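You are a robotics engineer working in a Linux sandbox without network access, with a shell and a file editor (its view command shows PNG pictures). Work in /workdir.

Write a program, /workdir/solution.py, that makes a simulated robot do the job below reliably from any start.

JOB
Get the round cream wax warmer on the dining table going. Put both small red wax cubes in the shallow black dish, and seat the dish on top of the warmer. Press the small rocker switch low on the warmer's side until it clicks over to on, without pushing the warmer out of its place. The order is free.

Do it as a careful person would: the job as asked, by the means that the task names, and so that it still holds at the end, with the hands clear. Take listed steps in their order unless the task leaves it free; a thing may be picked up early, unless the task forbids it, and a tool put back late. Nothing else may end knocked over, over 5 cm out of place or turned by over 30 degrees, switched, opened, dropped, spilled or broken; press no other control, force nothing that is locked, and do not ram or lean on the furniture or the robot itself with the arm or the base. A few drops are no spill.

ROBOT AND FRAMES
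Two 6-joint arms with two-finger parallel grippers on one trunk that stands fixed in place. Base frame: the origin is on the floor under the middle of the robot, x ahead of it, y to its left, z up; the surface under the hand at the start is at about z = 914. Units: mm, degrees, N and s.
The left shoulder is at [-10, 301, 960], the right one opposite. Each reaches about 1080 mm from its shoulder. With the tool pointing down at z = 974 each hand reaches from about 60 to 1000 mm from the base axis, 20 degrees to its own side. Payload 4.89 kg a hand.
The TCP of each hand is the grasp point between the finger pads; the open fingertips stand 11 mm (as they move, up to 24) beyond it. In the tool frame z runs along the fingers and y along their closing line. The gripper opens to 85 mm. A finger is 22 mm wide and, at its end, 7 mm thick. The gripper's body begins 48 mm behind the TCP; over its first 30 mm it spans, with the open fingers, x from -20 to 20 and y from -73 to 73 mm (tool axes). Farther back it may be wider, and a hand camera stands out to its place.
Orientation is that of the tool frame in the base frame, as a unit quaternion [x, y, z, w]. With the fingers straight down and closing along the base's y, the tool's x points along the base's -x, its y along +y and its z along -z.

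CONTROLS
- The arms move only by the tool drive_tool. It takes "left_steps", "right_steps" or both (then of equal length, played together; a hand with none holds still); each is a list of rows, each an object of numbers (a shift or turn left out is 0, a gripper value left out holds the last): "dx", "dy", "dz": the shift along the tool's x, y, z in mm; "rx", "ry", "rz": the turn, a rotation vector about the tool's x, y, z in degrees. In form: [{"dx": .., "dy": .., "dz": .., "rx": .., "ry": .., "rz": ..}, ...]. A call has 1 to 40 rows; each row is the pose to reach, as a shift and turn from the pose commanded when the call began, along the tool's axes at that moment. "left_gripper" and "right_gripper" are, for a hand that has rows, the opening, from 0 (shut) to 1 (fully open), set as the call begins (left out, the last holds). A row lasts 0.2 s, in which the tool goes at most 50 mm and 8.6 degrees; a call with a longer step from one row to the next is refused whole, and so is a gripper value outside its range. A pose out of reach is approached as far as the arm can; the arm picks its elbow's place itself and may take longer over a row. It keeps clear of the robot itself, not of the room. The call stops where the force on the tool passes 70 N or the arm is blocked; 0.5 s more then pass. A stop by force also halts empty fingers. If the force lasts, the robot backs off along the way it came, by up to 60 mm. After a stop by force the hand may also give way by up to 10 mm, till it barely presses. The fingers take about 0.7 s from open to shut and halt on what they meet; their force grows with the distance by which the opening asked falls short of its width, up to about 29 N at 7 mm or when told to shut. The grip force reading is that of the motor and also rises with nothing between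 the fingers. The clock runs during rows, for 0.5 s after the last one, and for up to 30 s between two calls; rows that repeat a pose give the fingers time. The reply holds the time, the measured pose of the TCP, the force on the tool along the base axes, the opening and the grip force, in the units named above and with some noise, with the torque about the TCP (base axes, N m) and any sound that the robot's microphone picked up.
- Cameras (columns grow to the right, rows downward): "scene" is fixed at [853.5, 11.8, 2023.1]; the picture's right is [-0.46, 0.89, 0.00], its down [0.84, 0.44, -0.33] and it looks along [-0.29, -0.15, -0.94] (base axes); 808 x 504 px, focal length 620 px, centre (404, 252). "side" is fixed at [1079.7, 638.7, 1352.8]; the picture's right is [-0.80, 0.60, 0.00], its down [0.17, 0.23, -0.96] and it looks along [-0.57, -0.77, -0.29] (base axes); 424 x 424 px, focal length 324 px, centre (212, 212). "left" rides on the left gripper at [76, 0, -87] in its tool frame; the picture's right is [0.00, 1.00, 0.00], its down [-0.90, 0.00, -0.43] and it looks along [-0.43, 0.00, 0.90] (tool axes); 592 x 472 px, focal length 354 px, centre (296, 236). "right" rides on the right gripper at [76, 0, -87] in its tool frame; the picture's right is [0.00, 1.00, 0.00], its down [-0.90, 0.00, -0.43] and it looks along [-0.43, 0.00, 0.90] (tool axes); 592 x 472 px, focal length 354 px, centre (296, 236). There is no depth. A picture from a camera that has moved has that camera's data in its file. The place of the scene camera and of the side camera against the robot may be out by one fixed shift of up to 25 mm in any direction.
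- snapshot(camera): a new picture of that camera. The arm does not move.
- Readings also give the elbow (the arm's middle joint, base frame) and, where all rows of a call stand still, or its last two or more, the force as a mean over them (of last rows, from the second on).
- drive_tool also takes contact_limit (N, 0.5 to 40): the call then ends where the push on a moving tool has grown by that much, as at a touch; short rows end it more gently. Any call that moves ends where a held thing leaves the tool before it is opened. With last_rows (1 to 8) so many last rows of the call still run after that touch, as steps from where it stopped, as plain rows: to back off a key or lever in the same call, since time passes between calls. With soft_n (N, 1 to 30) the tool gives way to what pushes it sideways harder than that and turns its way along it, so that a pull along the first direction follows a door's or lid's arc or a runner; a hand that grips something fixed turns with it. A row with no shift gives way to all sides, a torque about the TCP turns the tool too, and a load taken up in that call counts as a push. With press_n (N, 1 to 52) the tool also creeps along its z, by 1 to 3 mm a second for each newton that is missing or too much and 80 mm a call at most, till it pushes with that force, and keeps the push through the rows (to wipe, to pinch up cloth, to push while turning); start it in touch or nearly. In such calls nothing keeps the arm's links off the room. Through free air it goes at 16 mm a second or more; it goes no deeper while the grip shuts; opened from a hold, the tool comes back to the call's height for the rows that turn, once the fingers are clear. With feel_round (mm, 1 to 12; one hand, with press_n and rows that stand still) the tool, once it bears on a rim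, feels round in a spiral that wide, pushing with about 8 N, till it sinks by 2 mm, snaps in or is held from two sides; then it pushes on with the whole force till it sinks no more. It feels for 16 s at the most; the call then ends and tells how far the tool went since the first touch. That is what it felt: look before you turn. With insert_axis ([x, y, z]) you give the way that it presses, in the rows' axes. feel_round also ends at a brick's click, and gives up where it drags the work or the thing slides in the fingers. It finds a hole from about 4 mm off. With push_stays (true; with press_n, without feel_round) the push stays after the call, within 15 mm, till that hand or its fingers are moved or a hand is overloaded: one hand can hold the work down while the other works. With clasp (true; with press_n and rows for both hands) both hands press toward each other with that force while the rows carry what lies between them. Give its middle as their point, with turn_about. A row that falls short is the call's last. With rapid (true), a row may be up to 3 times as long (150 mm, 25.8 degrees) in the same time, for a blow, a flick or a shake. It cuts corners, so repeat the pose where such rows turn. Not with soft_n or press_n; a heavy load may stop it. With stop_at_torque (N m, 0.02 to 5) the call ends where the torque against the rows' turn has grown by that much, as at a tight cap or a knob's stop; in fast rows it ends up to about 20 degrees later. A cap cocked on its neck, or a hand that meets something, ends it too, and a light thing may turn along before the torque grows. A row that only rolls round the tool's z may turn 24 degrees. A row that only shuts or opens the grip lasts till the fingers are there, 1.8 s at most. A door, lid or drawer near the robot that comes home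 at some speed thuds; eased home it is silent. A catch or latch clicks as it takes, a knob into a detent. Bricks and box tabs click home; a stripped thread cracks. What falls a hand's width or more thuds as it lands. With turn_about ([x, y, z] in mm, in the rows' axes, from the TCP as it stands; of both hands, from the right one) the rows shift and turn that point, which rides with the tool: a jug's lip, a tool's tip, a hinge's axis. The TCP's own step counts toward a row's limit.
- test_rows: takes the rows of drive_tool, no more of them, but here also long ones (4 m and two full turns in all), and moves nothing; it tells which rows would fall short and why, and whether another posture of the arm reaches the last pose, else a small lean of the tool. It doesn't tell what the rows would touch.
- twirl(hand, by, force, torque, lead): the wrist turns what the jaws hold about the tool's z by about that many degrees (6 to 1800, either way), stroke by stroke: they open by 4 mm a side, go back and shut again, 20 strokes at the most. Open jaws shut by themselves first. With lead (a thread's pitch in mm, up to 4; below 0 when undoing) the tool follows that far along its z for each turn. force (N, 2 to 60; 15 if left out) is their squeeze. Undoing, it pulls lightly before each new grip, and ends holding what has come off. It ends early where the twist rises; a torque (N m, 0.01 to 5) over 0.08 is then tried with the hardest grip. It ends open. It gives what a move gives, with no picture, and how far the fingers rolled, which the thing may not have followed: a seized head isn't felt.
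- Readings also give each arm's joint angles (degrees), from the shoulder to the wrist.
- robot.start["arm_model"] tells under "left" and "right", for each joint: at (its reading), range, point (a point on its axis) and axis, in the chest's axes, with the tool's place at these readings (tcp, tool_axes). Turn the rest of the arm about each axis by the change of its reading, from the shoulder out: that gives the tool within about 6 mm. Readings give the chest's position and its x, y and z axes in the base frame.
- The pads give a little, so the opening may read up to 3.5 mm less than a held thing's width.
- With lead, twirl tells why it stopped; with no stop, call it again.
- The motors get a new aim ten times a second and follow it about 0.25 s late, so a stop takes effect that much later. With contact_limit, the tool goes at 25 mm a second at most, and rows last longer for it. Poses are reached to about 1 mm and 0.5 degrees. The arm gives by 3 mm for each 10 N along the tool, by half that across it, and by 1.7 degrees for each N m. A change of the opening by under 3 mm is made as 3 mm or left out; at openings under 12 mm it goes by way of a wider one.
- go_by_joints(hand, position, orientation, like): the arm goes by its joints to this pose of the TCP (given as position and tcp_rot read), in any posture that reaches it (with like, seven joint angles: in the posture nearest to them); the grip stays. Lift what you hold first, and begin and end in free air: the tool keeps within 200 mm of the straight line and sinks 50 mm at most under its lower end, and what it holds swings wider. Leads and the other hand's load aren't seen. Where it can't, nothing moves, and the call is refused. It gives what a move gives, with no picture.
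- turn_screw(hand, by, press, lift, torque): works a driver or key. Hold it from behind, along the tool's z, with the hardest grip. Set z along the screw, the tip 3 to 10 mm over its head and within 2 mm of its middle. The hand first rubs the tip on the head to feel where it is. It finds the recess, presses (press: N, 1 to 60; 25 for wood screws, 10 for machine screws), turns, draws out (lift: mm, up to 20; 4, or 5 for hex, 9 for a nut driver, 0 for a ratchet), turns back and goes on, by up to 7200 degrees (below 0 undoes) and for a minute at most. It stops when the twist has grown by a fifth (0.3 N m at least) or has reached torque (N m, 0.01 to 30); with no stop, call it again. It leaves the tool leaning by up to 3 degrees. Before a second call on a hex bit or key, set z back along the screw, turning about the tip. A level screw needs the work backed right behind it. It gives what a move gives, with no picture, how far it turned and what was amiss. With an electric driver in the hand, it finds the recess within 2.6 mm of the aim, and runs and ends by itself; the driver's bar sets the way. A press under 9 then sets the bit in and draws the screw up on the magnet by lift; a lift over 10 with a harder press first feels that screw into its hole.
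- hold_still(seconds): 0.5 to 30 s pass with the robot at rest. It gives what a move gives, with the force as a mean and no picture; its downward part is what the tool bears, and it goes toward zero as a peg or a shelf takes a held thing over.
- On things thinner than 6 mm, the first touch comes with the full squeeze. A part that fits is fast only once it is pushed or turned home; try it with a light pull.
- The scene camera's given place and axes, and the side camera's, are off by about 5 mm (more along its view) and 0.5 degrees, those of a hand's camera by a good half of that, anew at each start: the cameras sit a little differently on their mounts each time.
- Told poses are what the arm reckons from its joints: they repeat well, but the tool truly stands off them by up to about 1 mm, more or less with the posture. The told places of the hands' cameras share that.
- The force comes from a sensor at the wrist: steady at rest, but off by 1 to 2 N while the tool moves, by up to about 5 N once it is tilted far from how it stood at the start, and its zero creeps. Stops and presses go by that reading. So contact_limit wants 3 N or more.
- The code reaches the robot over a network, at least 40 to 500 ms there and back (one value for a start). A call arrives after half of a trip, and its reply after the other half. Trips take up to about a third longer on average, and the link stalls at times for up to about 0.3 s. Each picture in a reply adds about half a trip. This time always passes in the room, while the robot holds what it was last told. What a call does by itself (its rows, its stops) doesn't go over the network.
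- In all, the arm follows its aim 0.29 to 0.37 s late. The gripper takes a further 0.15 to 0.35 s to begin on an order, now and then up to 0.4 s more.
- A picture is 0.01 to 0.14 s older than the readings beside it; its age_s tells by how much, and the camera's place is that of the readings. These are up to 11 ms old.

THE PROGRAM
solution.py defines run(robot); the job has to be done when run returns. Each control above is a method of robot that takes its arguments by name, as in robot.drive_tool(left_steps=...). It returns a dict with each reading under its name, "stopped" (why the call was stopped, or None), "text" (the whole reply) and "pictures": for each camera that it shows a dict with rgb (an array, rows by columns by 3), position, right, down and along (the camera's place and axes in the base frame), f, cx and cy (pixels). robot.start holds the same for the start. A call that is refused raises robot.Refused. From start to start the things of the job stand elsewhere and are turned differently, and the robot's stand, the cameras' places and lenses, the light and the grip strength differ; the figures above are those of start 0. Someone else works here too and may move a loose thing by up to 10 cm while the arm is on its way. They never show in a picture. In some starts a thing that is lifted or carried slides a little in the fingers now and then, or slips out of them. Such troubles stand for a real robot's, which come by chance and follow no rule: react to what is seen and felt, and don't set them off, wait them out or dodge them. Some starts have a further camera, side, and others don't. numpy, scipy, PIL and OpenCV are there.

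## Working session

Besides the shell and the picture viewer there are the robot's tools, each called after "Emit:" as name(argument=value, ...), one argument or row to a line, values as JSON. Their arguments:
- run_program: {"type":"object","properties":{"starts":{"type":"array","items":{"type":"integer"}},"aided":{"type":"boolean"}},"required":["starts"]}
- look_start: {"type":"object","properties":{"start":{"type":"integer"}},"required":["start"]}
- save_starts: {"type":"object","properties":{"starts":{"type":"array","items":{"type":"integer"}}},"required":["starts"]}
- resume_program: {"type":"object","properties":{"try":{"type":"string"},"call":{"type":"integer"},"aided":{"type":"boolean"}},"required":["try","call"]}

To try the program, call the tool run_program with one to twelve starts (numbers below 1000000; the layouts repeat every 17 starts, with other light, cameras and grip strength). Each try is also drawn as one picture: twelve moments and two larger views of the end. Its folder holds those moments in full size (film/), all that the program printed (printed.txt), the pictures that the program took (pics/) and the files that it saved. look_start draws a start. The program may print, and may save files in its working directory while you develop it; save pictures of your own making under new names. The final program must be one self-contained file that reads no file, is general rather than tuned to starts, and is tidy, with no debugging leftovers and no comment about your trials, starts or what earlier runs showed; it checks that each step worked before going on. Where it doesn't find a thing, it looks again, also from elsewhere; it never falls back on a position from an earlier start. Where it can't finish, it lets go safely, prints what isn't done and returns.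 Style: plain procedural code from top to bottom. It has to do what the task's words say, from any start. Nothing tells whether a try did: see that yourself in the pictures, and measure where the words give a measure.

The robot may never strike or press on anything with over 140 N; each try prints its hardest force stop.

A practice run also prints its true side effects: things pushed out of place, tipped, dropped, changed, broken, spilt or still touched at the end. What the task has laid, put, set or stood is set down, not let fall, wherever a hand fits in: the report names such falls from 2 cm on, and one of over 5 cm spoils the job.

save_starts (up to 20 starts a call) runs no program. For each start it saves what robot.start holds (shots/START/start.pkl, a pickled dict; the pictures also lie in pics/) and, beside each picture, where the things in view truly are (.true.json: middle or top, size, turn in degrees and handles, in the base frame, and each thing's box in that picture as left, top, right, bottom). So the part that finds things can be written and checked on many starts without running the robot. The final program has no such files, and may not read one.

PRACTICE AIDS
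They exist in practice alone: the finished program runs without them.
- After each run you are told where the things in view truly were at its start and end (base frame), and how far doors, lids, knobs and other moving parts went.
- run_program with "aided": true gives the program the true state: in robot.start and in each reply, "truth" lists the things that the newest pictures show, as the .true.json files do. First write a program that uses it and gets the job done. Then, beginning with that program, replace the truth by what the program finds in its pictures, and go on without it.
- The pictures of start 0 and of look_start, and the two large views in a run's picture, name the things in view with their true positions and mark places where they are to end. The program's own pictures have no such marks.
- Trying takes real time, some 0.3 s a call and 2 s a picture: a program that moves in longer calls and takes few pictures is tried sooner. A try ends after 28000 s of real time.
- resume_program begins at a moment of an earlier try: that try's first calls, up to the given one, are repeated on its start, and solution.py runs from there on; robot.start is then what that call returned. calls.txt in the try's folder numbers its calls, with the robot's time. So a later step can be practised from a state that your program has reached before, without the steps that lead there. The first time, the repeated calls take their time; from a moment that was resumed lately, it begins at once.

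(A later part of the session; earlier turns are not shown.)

```bash
cd /workdir && ls && cat src/a_head.py && cat src/b_vision.py
```

```text
cal.pkl
cal.py
kin.py
lib0.py
mont.py
pics
runs
shots
solution.py
src
start0
summ.py
t1.py
t2.py
t3.py
viz.py
"""Put both wax cubes in the dish, seat the dish on the warmer and switch the warmer on.

Lengths are in mm, angles in degrees, places in the base frame. The place of a cube, of the dish
or of the warmer is the middle of its underside. A pose is a pair: TCP position, rotation matrix.
"""
import itertools
from types import SimpleNamespace

import cv2
import numpy as np
from scipy.ndimage import map_coordinates
from scipy.optimize import least_squares
from scipy.spatial.transform import Rotation

HANDS = ("left", "right")
UP = np.array([0.0, 0.0, 1.0])
TABLE = 914.0
FULLY_OPEN = 85.2

CUBE_WIDTH = 24.0
CUBE_HEIGHT = 18.0
DISH_RADIUS = 45.0
DISH_HEIGHT = 20.0
DISH_FLOOR = 4.0
WARMER_HEIGHT = 90.0
WARMER_PROFILE = ((44, 0), (53, 10), (58, 20), (61, 30), (65.5, 48), (62, 65), (57, 78), (50, 90))  # radius, height
PIVOT_RADIUS = 59.5  # the switch is a short lever that turns about a level axis in the warmer's wall
PIVOT_HEIGHT = 29.5
LEVER_SIZE = (13.5, 4.6, 3.6)
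LEVER_OFF, LEVER_ON = -20.0, 20.0


class Setback(Exception):
    """A step did not work; it can be tried again after a fresh look."""


# ---------------------------------------------------------------- geometry

def unit(angle):
    """Level unit vector(s) at a compass angle."""
    angle = np.radians(angle)
    return np.stack([np.cos(angle), np.sin(angle), np.zeros_like(angle)], -1)


def bearing(vector):
    return np.degrees(np.arctan2(vector[1], vector[0]))


def wrap(angle, period=360.0):
    return (angle + period / 2) % period - period / 2


def apart(a, b):
    """Level distance between places."""
    return np.linalg.norm((np.asarray(a) - b)[..., :2], axis=-1)


def turned(rotation_vector):
    return Rotation.from_rotvec(rotation_vector, degrees=True).as_matrix()


def corners(xs, ys, zs):
    return np.array(list(itertools.product(xs, ys, zs)), float)


def fingertip(opening):
    """How far the fingertips stand beyond the TCP; they swing forward as they shut."""
    return np.sqrt(57.5 ** 2 - (37 - (FULLY_OPEN - opening) / 2) ** 2) - 33


# ---------------------------------------------------------------- pictures

def make_view(picture, mount=np.zeros(6)):
    """A picture with its camera; mount is the camera's shift and turn along its own axes."""
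    axes = np.column_stack([picture["right"], picture["down"], picture["along"]])
    rgb = np.asarray(picture["rgb"], np.float32)
    return SimpleNamespace(rgb=rgb, grey=rgb.mean(2), free=np.ones(rgb.shape[:2], np.float32),
                           position=np.asarray(picture["position"], float) + axes @ mount[:3],
                           axes=axes @ turned(mount[3:]), f=picture["f"],
                           centre=np.array([picture["cx"], picture["cy"]]) - 0.5)


def project(view, points):
    local = (points - view.position) @ view.axes
    return view.centre + view.f * local[..., :2] / np.maximum(local[..., 2:], 1.0)


def sight_line(view, pixel):
    """Direction through a pixel, scaled to unit depth."""
    return view.axes @ np.append((np.asarray(pixel) - view.centre) / view.f, 1.0)


def sample(image, pixels):
    return map_coordinates(image, [pixels[..., 1], pixels[..., 0]], order=1, mode="constant")


def blur(image, sigma):
    return cv2.GaussianBlur(image, (0, 0), sigma)


def top_view(view, image, middle, half, cell):
    """The image as it falls on the level plane through middle: columns along x, rows along y."""
    steps = np.arange(-half, half + cell / 2, cell)
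    x, y = np.meshgrid(steps, steps)
    places = middle + np.stack([x, y, np.zeros_like(x)], -1)
    pixels = project(view, places).astype(np.float32)
    return cv2.remap(image, pixels[..., 0], pixels[..., 1], cv2.INTER_LINEAR), places


def find_edges(image, pixels, normals, reach, signed=True):
    """Along each normal, the offset and strength of the steepest rise in brightness."""
    offsets = np.arange(-reach, reach + 0.01, 0.2)
    line = pixels[:, None] + offsets[:, None] * normals[:, None]
    rise = sample(image, line + 0.7 * normals[:, None]) - sample(image, line - 0.7 * normals[:, None])
    rise = np.where(np.reshape(signed, (-1, 1)), rise, np.abs(rise))
    best = rise.argmax(1)
    return offsets[best], rise.max(1) * (best > 0) * (best < len(offsets) - 1)


def outline(view, points, count):
    """Points spread evenly along the outline of a convex body in a picture: in space, as pixels,
    and the outline's inward normals there."""
    hull = cv2.convexHull(project(view, points).astype(np.float32), returnPoints=False)[:, 0]
    loop = points[np.append(hull, hull[0])]
    sides = np.diff(project(view, loop), axis=0)
    lengths = np.linalg.norm(sides, axis=1) + 1e-9
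    walk = np.append(0, np.cumsum(lengths))
    stops = (np.arange(count) + 0.5) / count * walk[-1]
    spread = np.column_stack([np.interp(stops, walk, axis) for axis in loop.T])
    pixels, k = project(view, spread), np.searchsorted(walk, stops) - 1
    normals = sides[k, ::-1] * [-1, 1] / lengths[k, None]
    return spread, pixels, normals * np.sign(((pixels.mean(0) - pixels) * normals).sum(1, keepdims=True))


def outline_contrast(view, image, points, margin, shifts=np.zeros(3)):
    """How much higher the image is margin mm inside a convex body's outline than outside it;
    with several shifts of the body, one value for each."""
    _, pixels, inward = outline(view, points, 48)
    middle = points.mean(0)
    pixels = pixels + (project(view, middle + shifts) - project(view, middle))[..., None, :]
    step = inward * margin * view.f / np.linalg.norm(middle - view.position)
    visible = sample(view.free, pixels + step) * sample(view.free, pixels - step) > 0.99
    contrast = (sample(image, pixels + step) - sample(image, pixels - step)) * visible
    return contrast.sum(-1) / np.maximum(visible.sum(-1), 36)


def climb(score, start, steps, rounds):
    """Pattern search for the highest score; the steps halve in each round."""
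    best, top = np.array(start, float), score(np.array(start, float))
    for level in range(rounds):
        for _ in range(12):
            trials = [best + sign * step / 2 ** level for step in np.diag(steps) if step.any() for sign in (1, -1)]
            scores = [score(trial) for trial in trials]
            if max(scores) <= top:
                break
            best, top = trials[int(np.argmax(scores))], max(scores)
    return best, top


def ring_kernel(radius, band, cell):
    """Weights on a soft ring, and the compass angle (radians) of each."""
    pad = int((radius + 3 * band) / cell)
    x, y = np.meshgrid(*2 * [np.arange(-pad, pad + 1) * cell])
    ring = np.exp(-0.5 * ((np.hypot(x, y) - radius) / band) ** 2)
    return ring / ring.sum(), np.arctan2(y, x), pad


def correlate(image, kernel):
    return cv2.matchTemplate(image.astype(np.float32), kernel.astype(np.float32), cv2.TM_CCORR)


def peaks(scores, places, floor, spacing, most):
    """The places of the highest scores, kept spacing apart."""
    scores, found = scores.copy(), []
    while scores.max() > floor and len(found) < most:
        found.append(places.reshape(-1, 3)[scores.argmax()])
        scores[apart(places, found[-1]) < spacing] = floor
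    return found


def hide_gripper(view, pose, opening):
    """Mark the pixels that the gripper covers in its own camera."""
    gap, tip = opening / 2, fingertip(opening)
    parts = [corners((-17, 17), (-40, 40), (-58, -47))]
    for side in (1, -1):
        parts += [corners((-12, 12), (side * (gap - 0.5), side * (gap + 8)), (tip - 38, tip + 0.5)),
                  corners((-8, 8), (side * gap, side * (gap + 13)), (tip - 45, tip - 8)),
                  np.vstack([corners((-19, 19), (side * (gap + 5), side * (gap + 21)), (tip - 40,)),
                             corners((-19, 19), (side * 5, side * 66), (-58,))])]
    for part in parts:
        outline = cv2.convexHull(np.round(project(view, pose[0] + part @ pose[1].T)).astype(np.int32))
        cv2.fillConvexPoly(view.free, outline, 0.0)
    view.free = cv2.erode(view.free, np.ones((5, 5)))


def pad_edges():
    """Points on the open finger pads' edges (tool frame), the edges' directions, the directions
    across them, and whether the picture is known to get brighter that way."""
    gap, rows = FULLY_OPEN / 2, []
    for s in (1, -1):
        inner, outer = s * (gap + 1.57), s * (gap + 6.72)
        for start, end, across, signed, count in (
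                ((11, outer, -22.5), (11, outer, 1), (0, -s, 0), True, 10),
                ((11, inner, -22.5), (11, inner, 6), (0, s, 0), True, 12),
                ((11, inner + s, -25.5), (11, outer - s, -25.5), (0, 0, 1), True, 6),
                ((11, inner + s, 8.85), (11, outer - s, 8.85), (0, 0, -1), False, 5),
                ((-10.85, s * gap, -22.5), (-10.85, s * gap, 6), (1, 0, 0), False, 10)):
            along = np.subtract(end, start) / np.linalg.norm(np.subtract(end, start))
            rows += [(point, along, across, signed) for point in np.linspace(start, end, count)]
    return [np.array(column) for column in zip(*rows)]


def fit_mount(picture, pose):
    """How a hand camera really sits, from where it sees its open fingers; None if they don't fit."""
    points, along, across, signed = pad_edges()
    points, along, across = pose[0] + points @ pose[1].T, along @ pose[1].T, across @ pose[1].T
    view = make_view(picture)
    local = (points - view.position) @ view.axes

    def seen(mount):
        moved = (local - mount[..., None, :3]) @ (turned(mount[3:]) if mount.ndim == 1 else np.eye(3))
        return view.centre + view.f * moved[..., :2] / moved[..., 2:]

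    pixels = project(view, points)
    normals = (project(view, points + along) - pixels)[:, ::-1] * [-1, 1]
    normals /= np.linalg.norm(normals, axis=1, keepdims=True)
    normals *= np.sign(((project(view, points + across) - pixels) * normals).sum(1, keepdims=True))

    slope_y, slope_x = np.gradient(np.log(blur(view.grey, 1.5) + 15))
    shifts = corners(np.arange(-9, 9.1, 0.6), np.arange(-9, 9.1, 0.6), np.arange(-18, 18.1, 1.0))
    u, v = np.moveaxis(np.clip(np.round(seen(shifts)), 0, np.array(view.grey.shape[::-1]) - 1).astype(int), -1, 0)
    rise = slope_x[v, u] * normals[:, 0] + slope_y[v, u] * normals[:, 1]
    mount = np.append(shifts[np.where(signed, rise, np.abs(rise)).clip(-0.06, 0.06).mean(1).argmax()], [0, 0, 0])

    for reach in (3.4, 2.4):
        offsets, strength = find_edges(blur(view.grey, 1.0), seen(mount), normals, reach, signed)
        edges, found = seen(mount) + offsets[:, None] * normals, strength > 2

        def misfit(m):
            return np.concatenate([((seen(m) - edges) * normals).sum(1)[found] / 0.4, m[:3] / 4, m[3:] / 0.3])

        mount = least_squares(misfit, mount, loss="soft_l1", f_scale=2).x
    return mount if (np.abs(misfit(mount)[:-6]) < 2.5).sum() > 0.6 * len(points) else None


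# ---------------------------------------------------------------- finding the cubes

def redness(view):
    red, green, blue = np.moveaxis(blur(view.rgb, 0.7), -1, 0)
    excess = red - np.maximum(green, blue)
    return excess * np.clip((excess / (red + 10) - 0.27) / 0.08, 0, 1) * view.free


def red_blobs(view):
    """Red things on the table, each as its rough place and its width."""
    count, _, stats, middles = cv2.connectedComponentsWithStats((redness(view) > 50).astype(np.uint8))
    blobs = []
    for area, middle in zip(stats[1:count, cv2.CC_STAT_AREA], middles[1:count]):
        line = sight_line(view, middle)
        if line[2] < -0.2 and area > 12:
            depth = (TABLE + 12 - view.position[2]) / line[2]
            place = view.position + depth * line - 12 * UP
            if 300 < place[0] < 1400 and abs(place[1]) < 750:
                blobs.append((place, np.sqrt(area / np.linalg.norm(line)) * depth / view.f))
    return blobs


def cube_corners(place, yaw):
    """The corners of a cube with bevelled edges."""
    half = np.array([CUBE_WIDTH, CUBE_WIDTH, CUBE_HEIGHT]) / 2
    box = np.vstack([corners(*[(-h, h) for h in half - 0.3 - 1.5 * (1 - axis)]) for axis in np.eye(3)])
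    return place + half[2] * UP + box @ turned(yaw * UP).T


def fit_cube(view, red, guess):
    """Fit a cube's outline to the red picture, starting from a guess at its place."""
    shifts = corners(np.arange(-10, 11, 2), np.arange(-10, 11, 2), (0,))
    yaws = np.arange(0, 90, 10)
    scores = np.array([outline_contrast(view, red, cube_corners(guess, yaw), 2.0, shifts) for yaw in yaws])
    k, j = np.unravel_index(scores.argmax(), scores.shape)
    x, _ = climb(lambda x: outline_contrast(view, red, cube_corners(guess + x[:3], x[3]), 1.0),
                 np.append(shifts[j], yaws[k]), (1, 1, 0, 4), 3)
    place = guess + x[:3]
    return SimpleNamespace(place=place, yaw=x[3], score=outline_contrast(view, red, cube_corners(place, x[3]), 2.5))


def find_cubes(view, near, radius):
    """The cubes in a close picture that lie within radius of near and at its height, nearest first."""
    red = redness(view)
    flat, places = top_view(view, red, near + 14 * UP, radius + 20, 1.0)
    filled = blur(flat, 4.0) * (apart(places, near) < radius)
    fits = []
    for guess in peaks(filled, places, max(40, 0.4 * filled.max()), 14, 10):
        level = np.percentile(flat[apart(places, guess) < 30], 92)
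        fits.append(fit_cube(view, np.minimum(red / max(level, 70), 0.7) / 0.7, guess - 14 * UP))
    cubes = []
    for cube in sorted(fits, key=lambda cube: -cube.score):
        if cube.score > 0.5 and all(apart(cube.place, other.place) > 17 for other in cubes):
            cubes.append(cube)
    return sorted(cubes, key=lambda cube: apart(cube.place, near))


# ---------------------------------------------------------------- finding the dish

def rim_scores(view, near, half, cell, band):
    """For places round near: how well edges and thin bright lines follow a dish's rim there."""
    ring, angle, pad = ring_kernel(DISH_RADIUS, band, cell)
    plane = near + DISH_HEIGHT * UP, half + pad * cell, cell
    flat, places = top_view(view, np.log(view.grey + 12), *plane)
    visible = cv2.erode(top_view(view, view.free * (blur(redness(view), 2.0) < 60), *plane)[0], np.ones((5, 5)))
    dy, dx = np.gradient(blur(flat, 0.9))
    (dyy, dxy), dxx = np.gradient(dy), np.gradient(dx, axis=1)
    edge = (dx + 1j * dy) ** 2 / (dx ** 2 + dy ** 2 + 0.03 ** 2)
    bend = -(dxx - dyy + 2j * dxy) * (dxx + dyy < 0)
    field = (0.5 * edge + bend / (np.abs(bend) + 0.015)) * visible
    total = correlate(field.real, ring * np.cos(2 * angle)) + correlate(field.imag, ring * np.sin(2 * angle))
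    return total / np.maximum(correlate(visible, ring), 0.55), places[pad:-pad, pad:-pad] - DISH_HEIGHT * UP


def spot_dishes(view):
    """Rough places on the table, seen from afar, that look like the dish; the likeliest first."""
    scores, places = rim_scores(view, np.array([720.0, 0.0, TABLE]), 640, 2.0, 2.5)
    scores[(places[..., 0] < 330) | (places[..., 0] > 1150)] = 0

    def merit(place):
        wall, ground = (np.log(12 + sample(view.grey, project(view, place + 15 * UP + r * unit(np.arange(0, 360, 10)))))
                        for r in (38, 60))
        return scores.flat[apart(places, place).argmin()] + np.clip(np.median(ground - wall), -0.3, 0.3)

    return sorted((place for place in peaks(scores, places, 0.3, 60, 8) if merit(place) > 0.5), key=merit)[::-1][:3]


def find_dish(view, near, radius, heights=(0,)):
    """The dish's place in a close picture, within radius of near and at one of the heights above it."""
    best, top = None, 0.6
    for height in heights:
        scores, places = rim_scores(view, near + height * UP, radius, 0.7, 1.0)
        if scores.max() > top:
            best, top = places.reshape(-1, 3)[scores.argmax()], scores.max()
    return best


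# ---------------------------------------------------------------- finding the warmer and its switch

def fit_warmer(views, guess, reaches=(9, 5, 3, 2), slack=(60, 60, 60)):
    """Fit the warmer's outline, bright on dark, to pictures. Gives its place and the share that fits."""
    body = np.vstack([radius * unit(np.arange(0, 360, 3)) + height * UP for radius, height in WARMER_PROFILE])
    place, images = guess, [blur(view.grey, 1.0) for view in views]
    for reach in reaches:
        edges = []
        for view, image in zip(views, images):
            points, pixels, inward = outline(view, place + body, 90)
            span = max(2.0, reach * view.f / np.linalg.norm(place - view.position))
            offsets, strength = find_edges(image, pixels, inward, span)
            good = (strength > 10) & (sample(view.free, pixels - span * inward) * sample(view.free, pixels) > 0.99)
            edges.append((view, points[good] - place, (pixels + offsets[:, None] * inward)[good], inward[good]))

        def misfit(x):
            return np.concatenate([((project(view, x + points) - found) * inward).sum(1)
                                   for view, points, found, inward in edges] + [(x - guess) / slack])

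        place = least_squares(misfit, place, loss="cauchy", f_scale=max(1.0, span / 3)).x
    return place, (np.abs(misfit(place)[:-3]) < 1.3).sum() / (90 * len(views))


def find_warmer(view, near, half):
    """The warmer's place in a picture from above, or None: the pale disc that best fits its outline."""
    ring, angle, pad = ring_kernel(68, 5, 3.0)
    pale = np.minimum(view.rgb[..., 0], view.rgb[..., 1]) * view.free
    best, top = None, 0.4
    for height in (0, -35, 35):
        flat, places = top_view(view, pale / np.percentile(pale, 99), near + (50 + height) * UP, half + 3 * pad, 3.0)
        dy, dx = np.gradient(blur(flat, 1.0))
        weight = -1 / np.sqrt(dx ** 2 + dy ** 2 + 0.03 ** 2)
        scores = correlate(dx * weight, ring * np.cos(angle)) + correlate(dy * weight, ring * np.sin(angle))
        scores *= blur(flat, 7.0)[pad:-pad, pad:-pad] > 0.6
        for guess in peaks(scores, places[pad:-pad, pad:-pad] - 50 * UP, 0.15, 60, 4):
            place, share = fit_warmer([view], guess)
            red, _, blue = (sample(channel, project(view, place + 70 * UP)[None])[0] for channel in view.rgb.T.swapaxes(1, 2))
            if share > top and red > blue and place[0] > 350 and TABLE - 50 < place[2] < TABLE + 180:
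                best, top = place, share
    return best


def lever_corners(pivot, azimuth, angle):
    length, width, thickness = LEVER_SIZE
    box = corners((1, length), (-width / 2, width / 2), (-thickness / 2, thickness / 2))
    return pivot + box @ (turned(azimuth * UP) @ turned([0, -angle, 0])).T


def darkness(view):
    """1 on small black things against a pale ground, 0 on that ground."""
    grey = blur(view.grey, 0.7)
    ground = cv2.morphologyEx(grey, cv2.MORPH_CLOSE, np.ones((27, 27)))
    return np.clip((1 - (grey + 5) / (ground + 5)) / 0.6, 0, 1)


def find_switch(views, warmer):
    """The switch's pivot, compass angle and slope in side views of the warmer, and how well they match."""
    darks = [darkness(view) for view in views]

    def pivot_at(x):
        return warmer + (PIVOT_RADIUS + x[3]) * unit(x[0]) + (PIVOT_HEIGHT + x[1]) * UP

    def score(x, margin):
        lever = lever_corners(pivot_at(x), x[0], x[2])
        return np.mean([outline_contrast(*seen, lever, margin) for seen in zip(views, darks)]) - 0.004 * x[3] ** 2

    facing = bearing(views[-1].position - warmer)
    trials = corners(facing + np.arange(-64, 65, 2.0), (-2.5, 0, 2.5), (LEVER_OFF, LEVER_ON))
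    trials = np.column_stack([trials, np.zeros(len(trials))])
    trials = trials[np.argsort([-score(x, 1.7) for x in trials])]
    fits = []
    while len(trials) and len(fits) < 3:
        fits.append(climb(lambda x: score(x, 1.0), trials[0], (1, 1, 0, 1), 3))
        trials = trials[(np.abs(trials[:, 0] - trials[0, 0]) > 10) | (trials[:, 2] != trials[0, 2])]
    x, _ = max(fits, key=lambda fit: fit[1])
    x, top = climb(lambda x: score(x, 1.0), x, (0.5, 0.5, 6, 0.5), 2)
    return SimpleNamespace(pivot=pivot_at(x), azimuth=x[0], angle=x[2], score=top)
```

```bash
cd /workdir && cat lib0.py && cat kin.py && cat solution.py && cat viz.py && cat mont.py && cat summ.py
```

```text
import numpy as np, cv2
from scipy.spatial.transform import Rotation as Rot
np.set_printoptions(precision=1,suppress=True,linewidth=200)
def tool(heading,lean,roll=0):
    return (Rot.from_euler('ZY',[heading,-lean],degrees=True)*Rot.from_euler('y',180,degrees=True)*Rot.from_euler('z',roll,degrees=True)).as_matrix()
def pose(st,h): return np.array(st[h+'_position'],float),Rot.from_quat(st[h+'_tcp_rot']).as_matrix()
def move(robot,st,h,p,R=None,step=40,turn=7,grip=None,hold=1,**kw):
    p0,R0=pose(st,h)
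    if R is None:R=R0
    d=R0.T@(np.array(p,float)-p0); r=Rot.from_matrix(R0.T@R).as_rotvec(degrees=True)
    n=int(max(1,np.ceil(np.linalg.norm(d)/step),np.ceil(np.linalg.norm(r)/turn)))
    rows=[dict(zip(('dx','dy','dz','rx','ry','rz'),map(float,np.r_[d,r]*k/n))) for k in list(range(1,n+1))+[n]*hold]
    a={h+'_steps':rows}
    if grip is not None:a[h+'_gripper']=grip
    o=robot.drive_tool(**a,**kw)
    print(h,'->',np.array(p),'at',o[h+'_position'],'F',o[h+'_ft_force'],'op',o[h+'_opening'],o['stopped'],'pics',list(o.get('pictures',{})))
    return o
def T(st,name): return [t for t in st['truth'] if t['name']==name]
import pickle,numpy as np
from scipy.spatial.transform import Rotation as Rot
from scipy.optimize import least_squares
S=pickle.load(open('/workdir/shots/0/start.pkl','rb'))
M=S['arm_model']; CH=np.array(S['chest position'])
def fk(hand,q):
    m=M[hand]; R=np.eye(3); t=np.zeros(3); pts=[]
    for i in range(7):
        p=np.array(m['point'][i]); pts.append(R@p+t+CH)
        a=np.array(m['axis'][i])
        if np.linalg.norm(a)<.5: continue
        r=Rot.from_rotvec(a/np.linalg.norm(a)*np.radians(q[i]-m['at'][i])).as_matrix()
        t=t+R@(p-r@p); R=R@r
    return R@np.array(m['tcp'])+t+CH, R@np.array(m['tool_axes']).T, np.array(pts)
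def ik(hand,p,R,q0=None):
    q0=np.array(M[hand]['at'] if q0 is None else q0,float)
    def res(x):
        a,b,_=fk(hand,x)
        return np.r_[a-p,300*Rot.from_matrix(b@R.T).as_rotvec(),x[2]]
    r=least_squares(res,q0)
    return r.x,np.linalg.norm(r.fun)
def tool(heading,lean,roll=0):
    D=np.diag([-1.,1,-1])
    return Rot.from_euler('z',heading,degrees=True).as_matrix()@Rot.from_euler('y',-lean,degrees=True).as_matrix()@D@Rot.from_euler('z',roll,degrees=True).as_matrix()
if __name__=='__main__':
    np.set_printoptions(precision=0,suppress=True,linewidth=200)
    for w in ([850,-430],[950,-480]):
        for lean in (0,15,30,45):
          for roll in (90,-90):
            for dz in (0,40):
                p=np.array([w[0]-40,w[1],1080+dz]);q,e=ik('right',p,tool(0,lean,roll),[3,30,0,60,77,90,roll])
                print(w,lean,roll,dz,q,round(e,1),fk('right',q)[2][3:,1])
        sw=np.array([w[0]-62,w[1]+23,1010.])
        for lean in (60,75,90):
            for roll in (0,90,-90,180):
                q,e=ik('right',sw,tool(-20,lean,roll),[3,30,0,90,100,90,roll])
                print('sw',w,lean,roll,q,round(e,1),fk('right',q)[2][3:].ravel())
import numpy as np, cv2
from scipy.spatial.transform import Rotation as Rot
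np.set_printoptions(precision=1,suppress=True,linewidth=200)
def tool(heading,lean,roll=0):
    return (Rot.from_euler('ZY',[heading,-lean],degrees=True)*Rot.from_euler('y',180,degrees=True)*Rot.from_euler('z',roll,degrees=True)).as_matrix()
def pose(st,h): return np.array(st[h+'_position'],float),Rot.from_quat(st[h+'_tcp_rot']).as_matrix()
def move(robot,st,h,p,R=None,step=40,turn=7,grip=None,hold=1,**kw):
    p0,R0=pose(st,h)
    if R is None:R=R0
    d=R0.T@(np.array(p,float)-p0); r=Rot.from_matrix(R0.T@R).as_rotvec(degrees=True)
    n=int(max(1,np.ceil(np.linalg.norm(d)/step),np.ceil(np.linalg.norm(r)/turn)))
    rows=[dict(zip(('dx','dy','dz','rx','ry','rz'),map(float,np.r_[d,r]*k/n))) for k in list(range(1,n+1))+[n]*hold]
    a={h+'_steps':rows}
    if grip is not None:a[h+'_gripper']=grip
    o=robot.drive_tool(**a,**kw)
    print(h,'->',np.array(p),'at',o[h+'_position'],'F',o[h+'_ft_force'],'op',o[h+'_opening'],o['stopped'],'pics',list(o.get('pictures',{})))
    return o
def T(st,name): return [t for t in st['truth'] if t['name']==name]
def u(a): return np.array([np.cos(np.radians(a)),np.sin(np.radians(a)),0])
Z=np.array([0,0,1.])
def run(robot):
    st=robot.hold_still(seconds=.5); h='right'; W=np.array([950,-480,1022.])
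    p,R=pose(st,h); P=W*[1,1,0]-u(-20)*59.5+Z*1007
    rows=[{'ry':float(a)} for a in np.linspace(0,43,9)[1:]]
    ax=R.T@u(70); print(ax)
    rows=[dict(zip(('rx','ry','rz'),map(float,ax*a))) for a in np.linspace(0,43,9)[1:]]
    st=robot.drive_tool(right_steps=rows,turn_about=[float(v) for v in R.T@(P-p)])
    print(st['clock'],st['right_ft_force'],{k:v for k,v in st.items() if not k.startswith(('left','right','chest')) and k not in('text','truth','pictures')})
    p,R=pose(st,h)
    st=move(robot,st,h,p,R,grip=16/85,hold=1)
    st=move(robot,st,h,p-u(-20)*60,R,step=30); print(st['clock'])
    st=robot.hold_still(seconds=6); print(st['clock'])
    st=robot.hold_still(seconds=20); print(st['clock'])
import json,cv2,numpy as np,pickle
def load(f):
    c=json.load(open(f[:-4]+'.json'))
    c={k:(np.array(v) if isinstance(v,list) else v) for k,v in c.items()}
    c['rgb']=cv2.imread(f)[:,:,::-1].copy(); return c
def proj(c,P):
    d=np.asarray(P,float)-c['position']; z=d@c['along']
    return np.stack([c['cx']+c['f']*(d@c['right'])/z,c['cy']+c['f']*(d@c['down'])/z],-1)
def plane(c,o,u,v,w,h,s):
    """picture on the plane through o; u to the right, v up; s px a mm"""
    a,b=np.meshgrid((np.arange(w*s)+.5)/s-w/2,h/2-(np.arange(h*s)+.5)/s)
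    P=np.array(o)+a[...,None]*np.array(u)+b[...,None]*np.array(v)
    q=(proj(c,P)-.5).astype(np.float32)
    return cv2.remap(c['rgb'],q[...,0],q[...,1],cv2.INTER_CUBIC)[:,:,::-1].copy()
def grid(im,s,g):
    h,w=im.shape[:2]
    for x in np.arange(w/2%(s*g),w,s*g):
        for y in np.arange(h/2%(s*g),h,s*g): cv2.circle(im,(int(x),int(y)),1,(0,255,0),-1)
    cv2.circle(im,(w//2,h//2),3,(0,0,255),1); return im
def gam(im,g=.55): return (255*(im/255.)**g).astype(np.uint8)
import sys,cv2,numpy as np
out,cols,scale=sys.argv[1],int(sys.argv[2]),float(sys.argv[3])
ims=[]
for f in sys.argv[4:]:
    im=cv2.imread(f); im=cv2.resize(im,None,fx=scale,fy=scale,interpolation=cv2.INTER_AREA)
    cv2.putText(im,'/'.join(f.split('/')[-3:]).replace('pics/','')[:-4],(4,14),0,.45,(0,255,0),1); ims.append(im)
h=max(i.shape[0] for i in ims);w=max(i.shape[1] for i in ims)
ims=[cv2.copyMakeBorder(i,0,h-i.shape[0],0,w-i.shape[1],0) for i in ims]
while len(ims)%cols: ims.append(np.zeros_like(ims[0]))
cv2.imwrite(out,np.vstack([np.hstack(ims[j:j+cols]) for j in range(0,len(ims),cols)]),[1,92])
import pickle,json,glob,sys,numpy as np
for i in map(int,sys.argv[1:]):
    s=pickle.load(open(f'shots/{i}/start.pkl','rb'))
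    t=json.load(open(f'shots/{i}/pics/000_scene.true.json'))['things']
    print(i,list(s['pictures']),'L',s['left_position'],'R',s['right_position'],'chest',s['chest position'], 'f',[p['f'] for p in s['pictures'].values()])
    print('    scene',s['pictures']['scene']['position'],s['pictures']['scene']['along'])
    for o in t:
        if 'size' in o: print('    ',o['name'],o['centre'],o['size'],o['yaw'],o['foot_top_z'],'box' in o)
        else: print('    ',o['name'],o['centre'],o['handles'],o['axis'],o['pivot'],o['now'],o['shut_open'],'box' in o)
```

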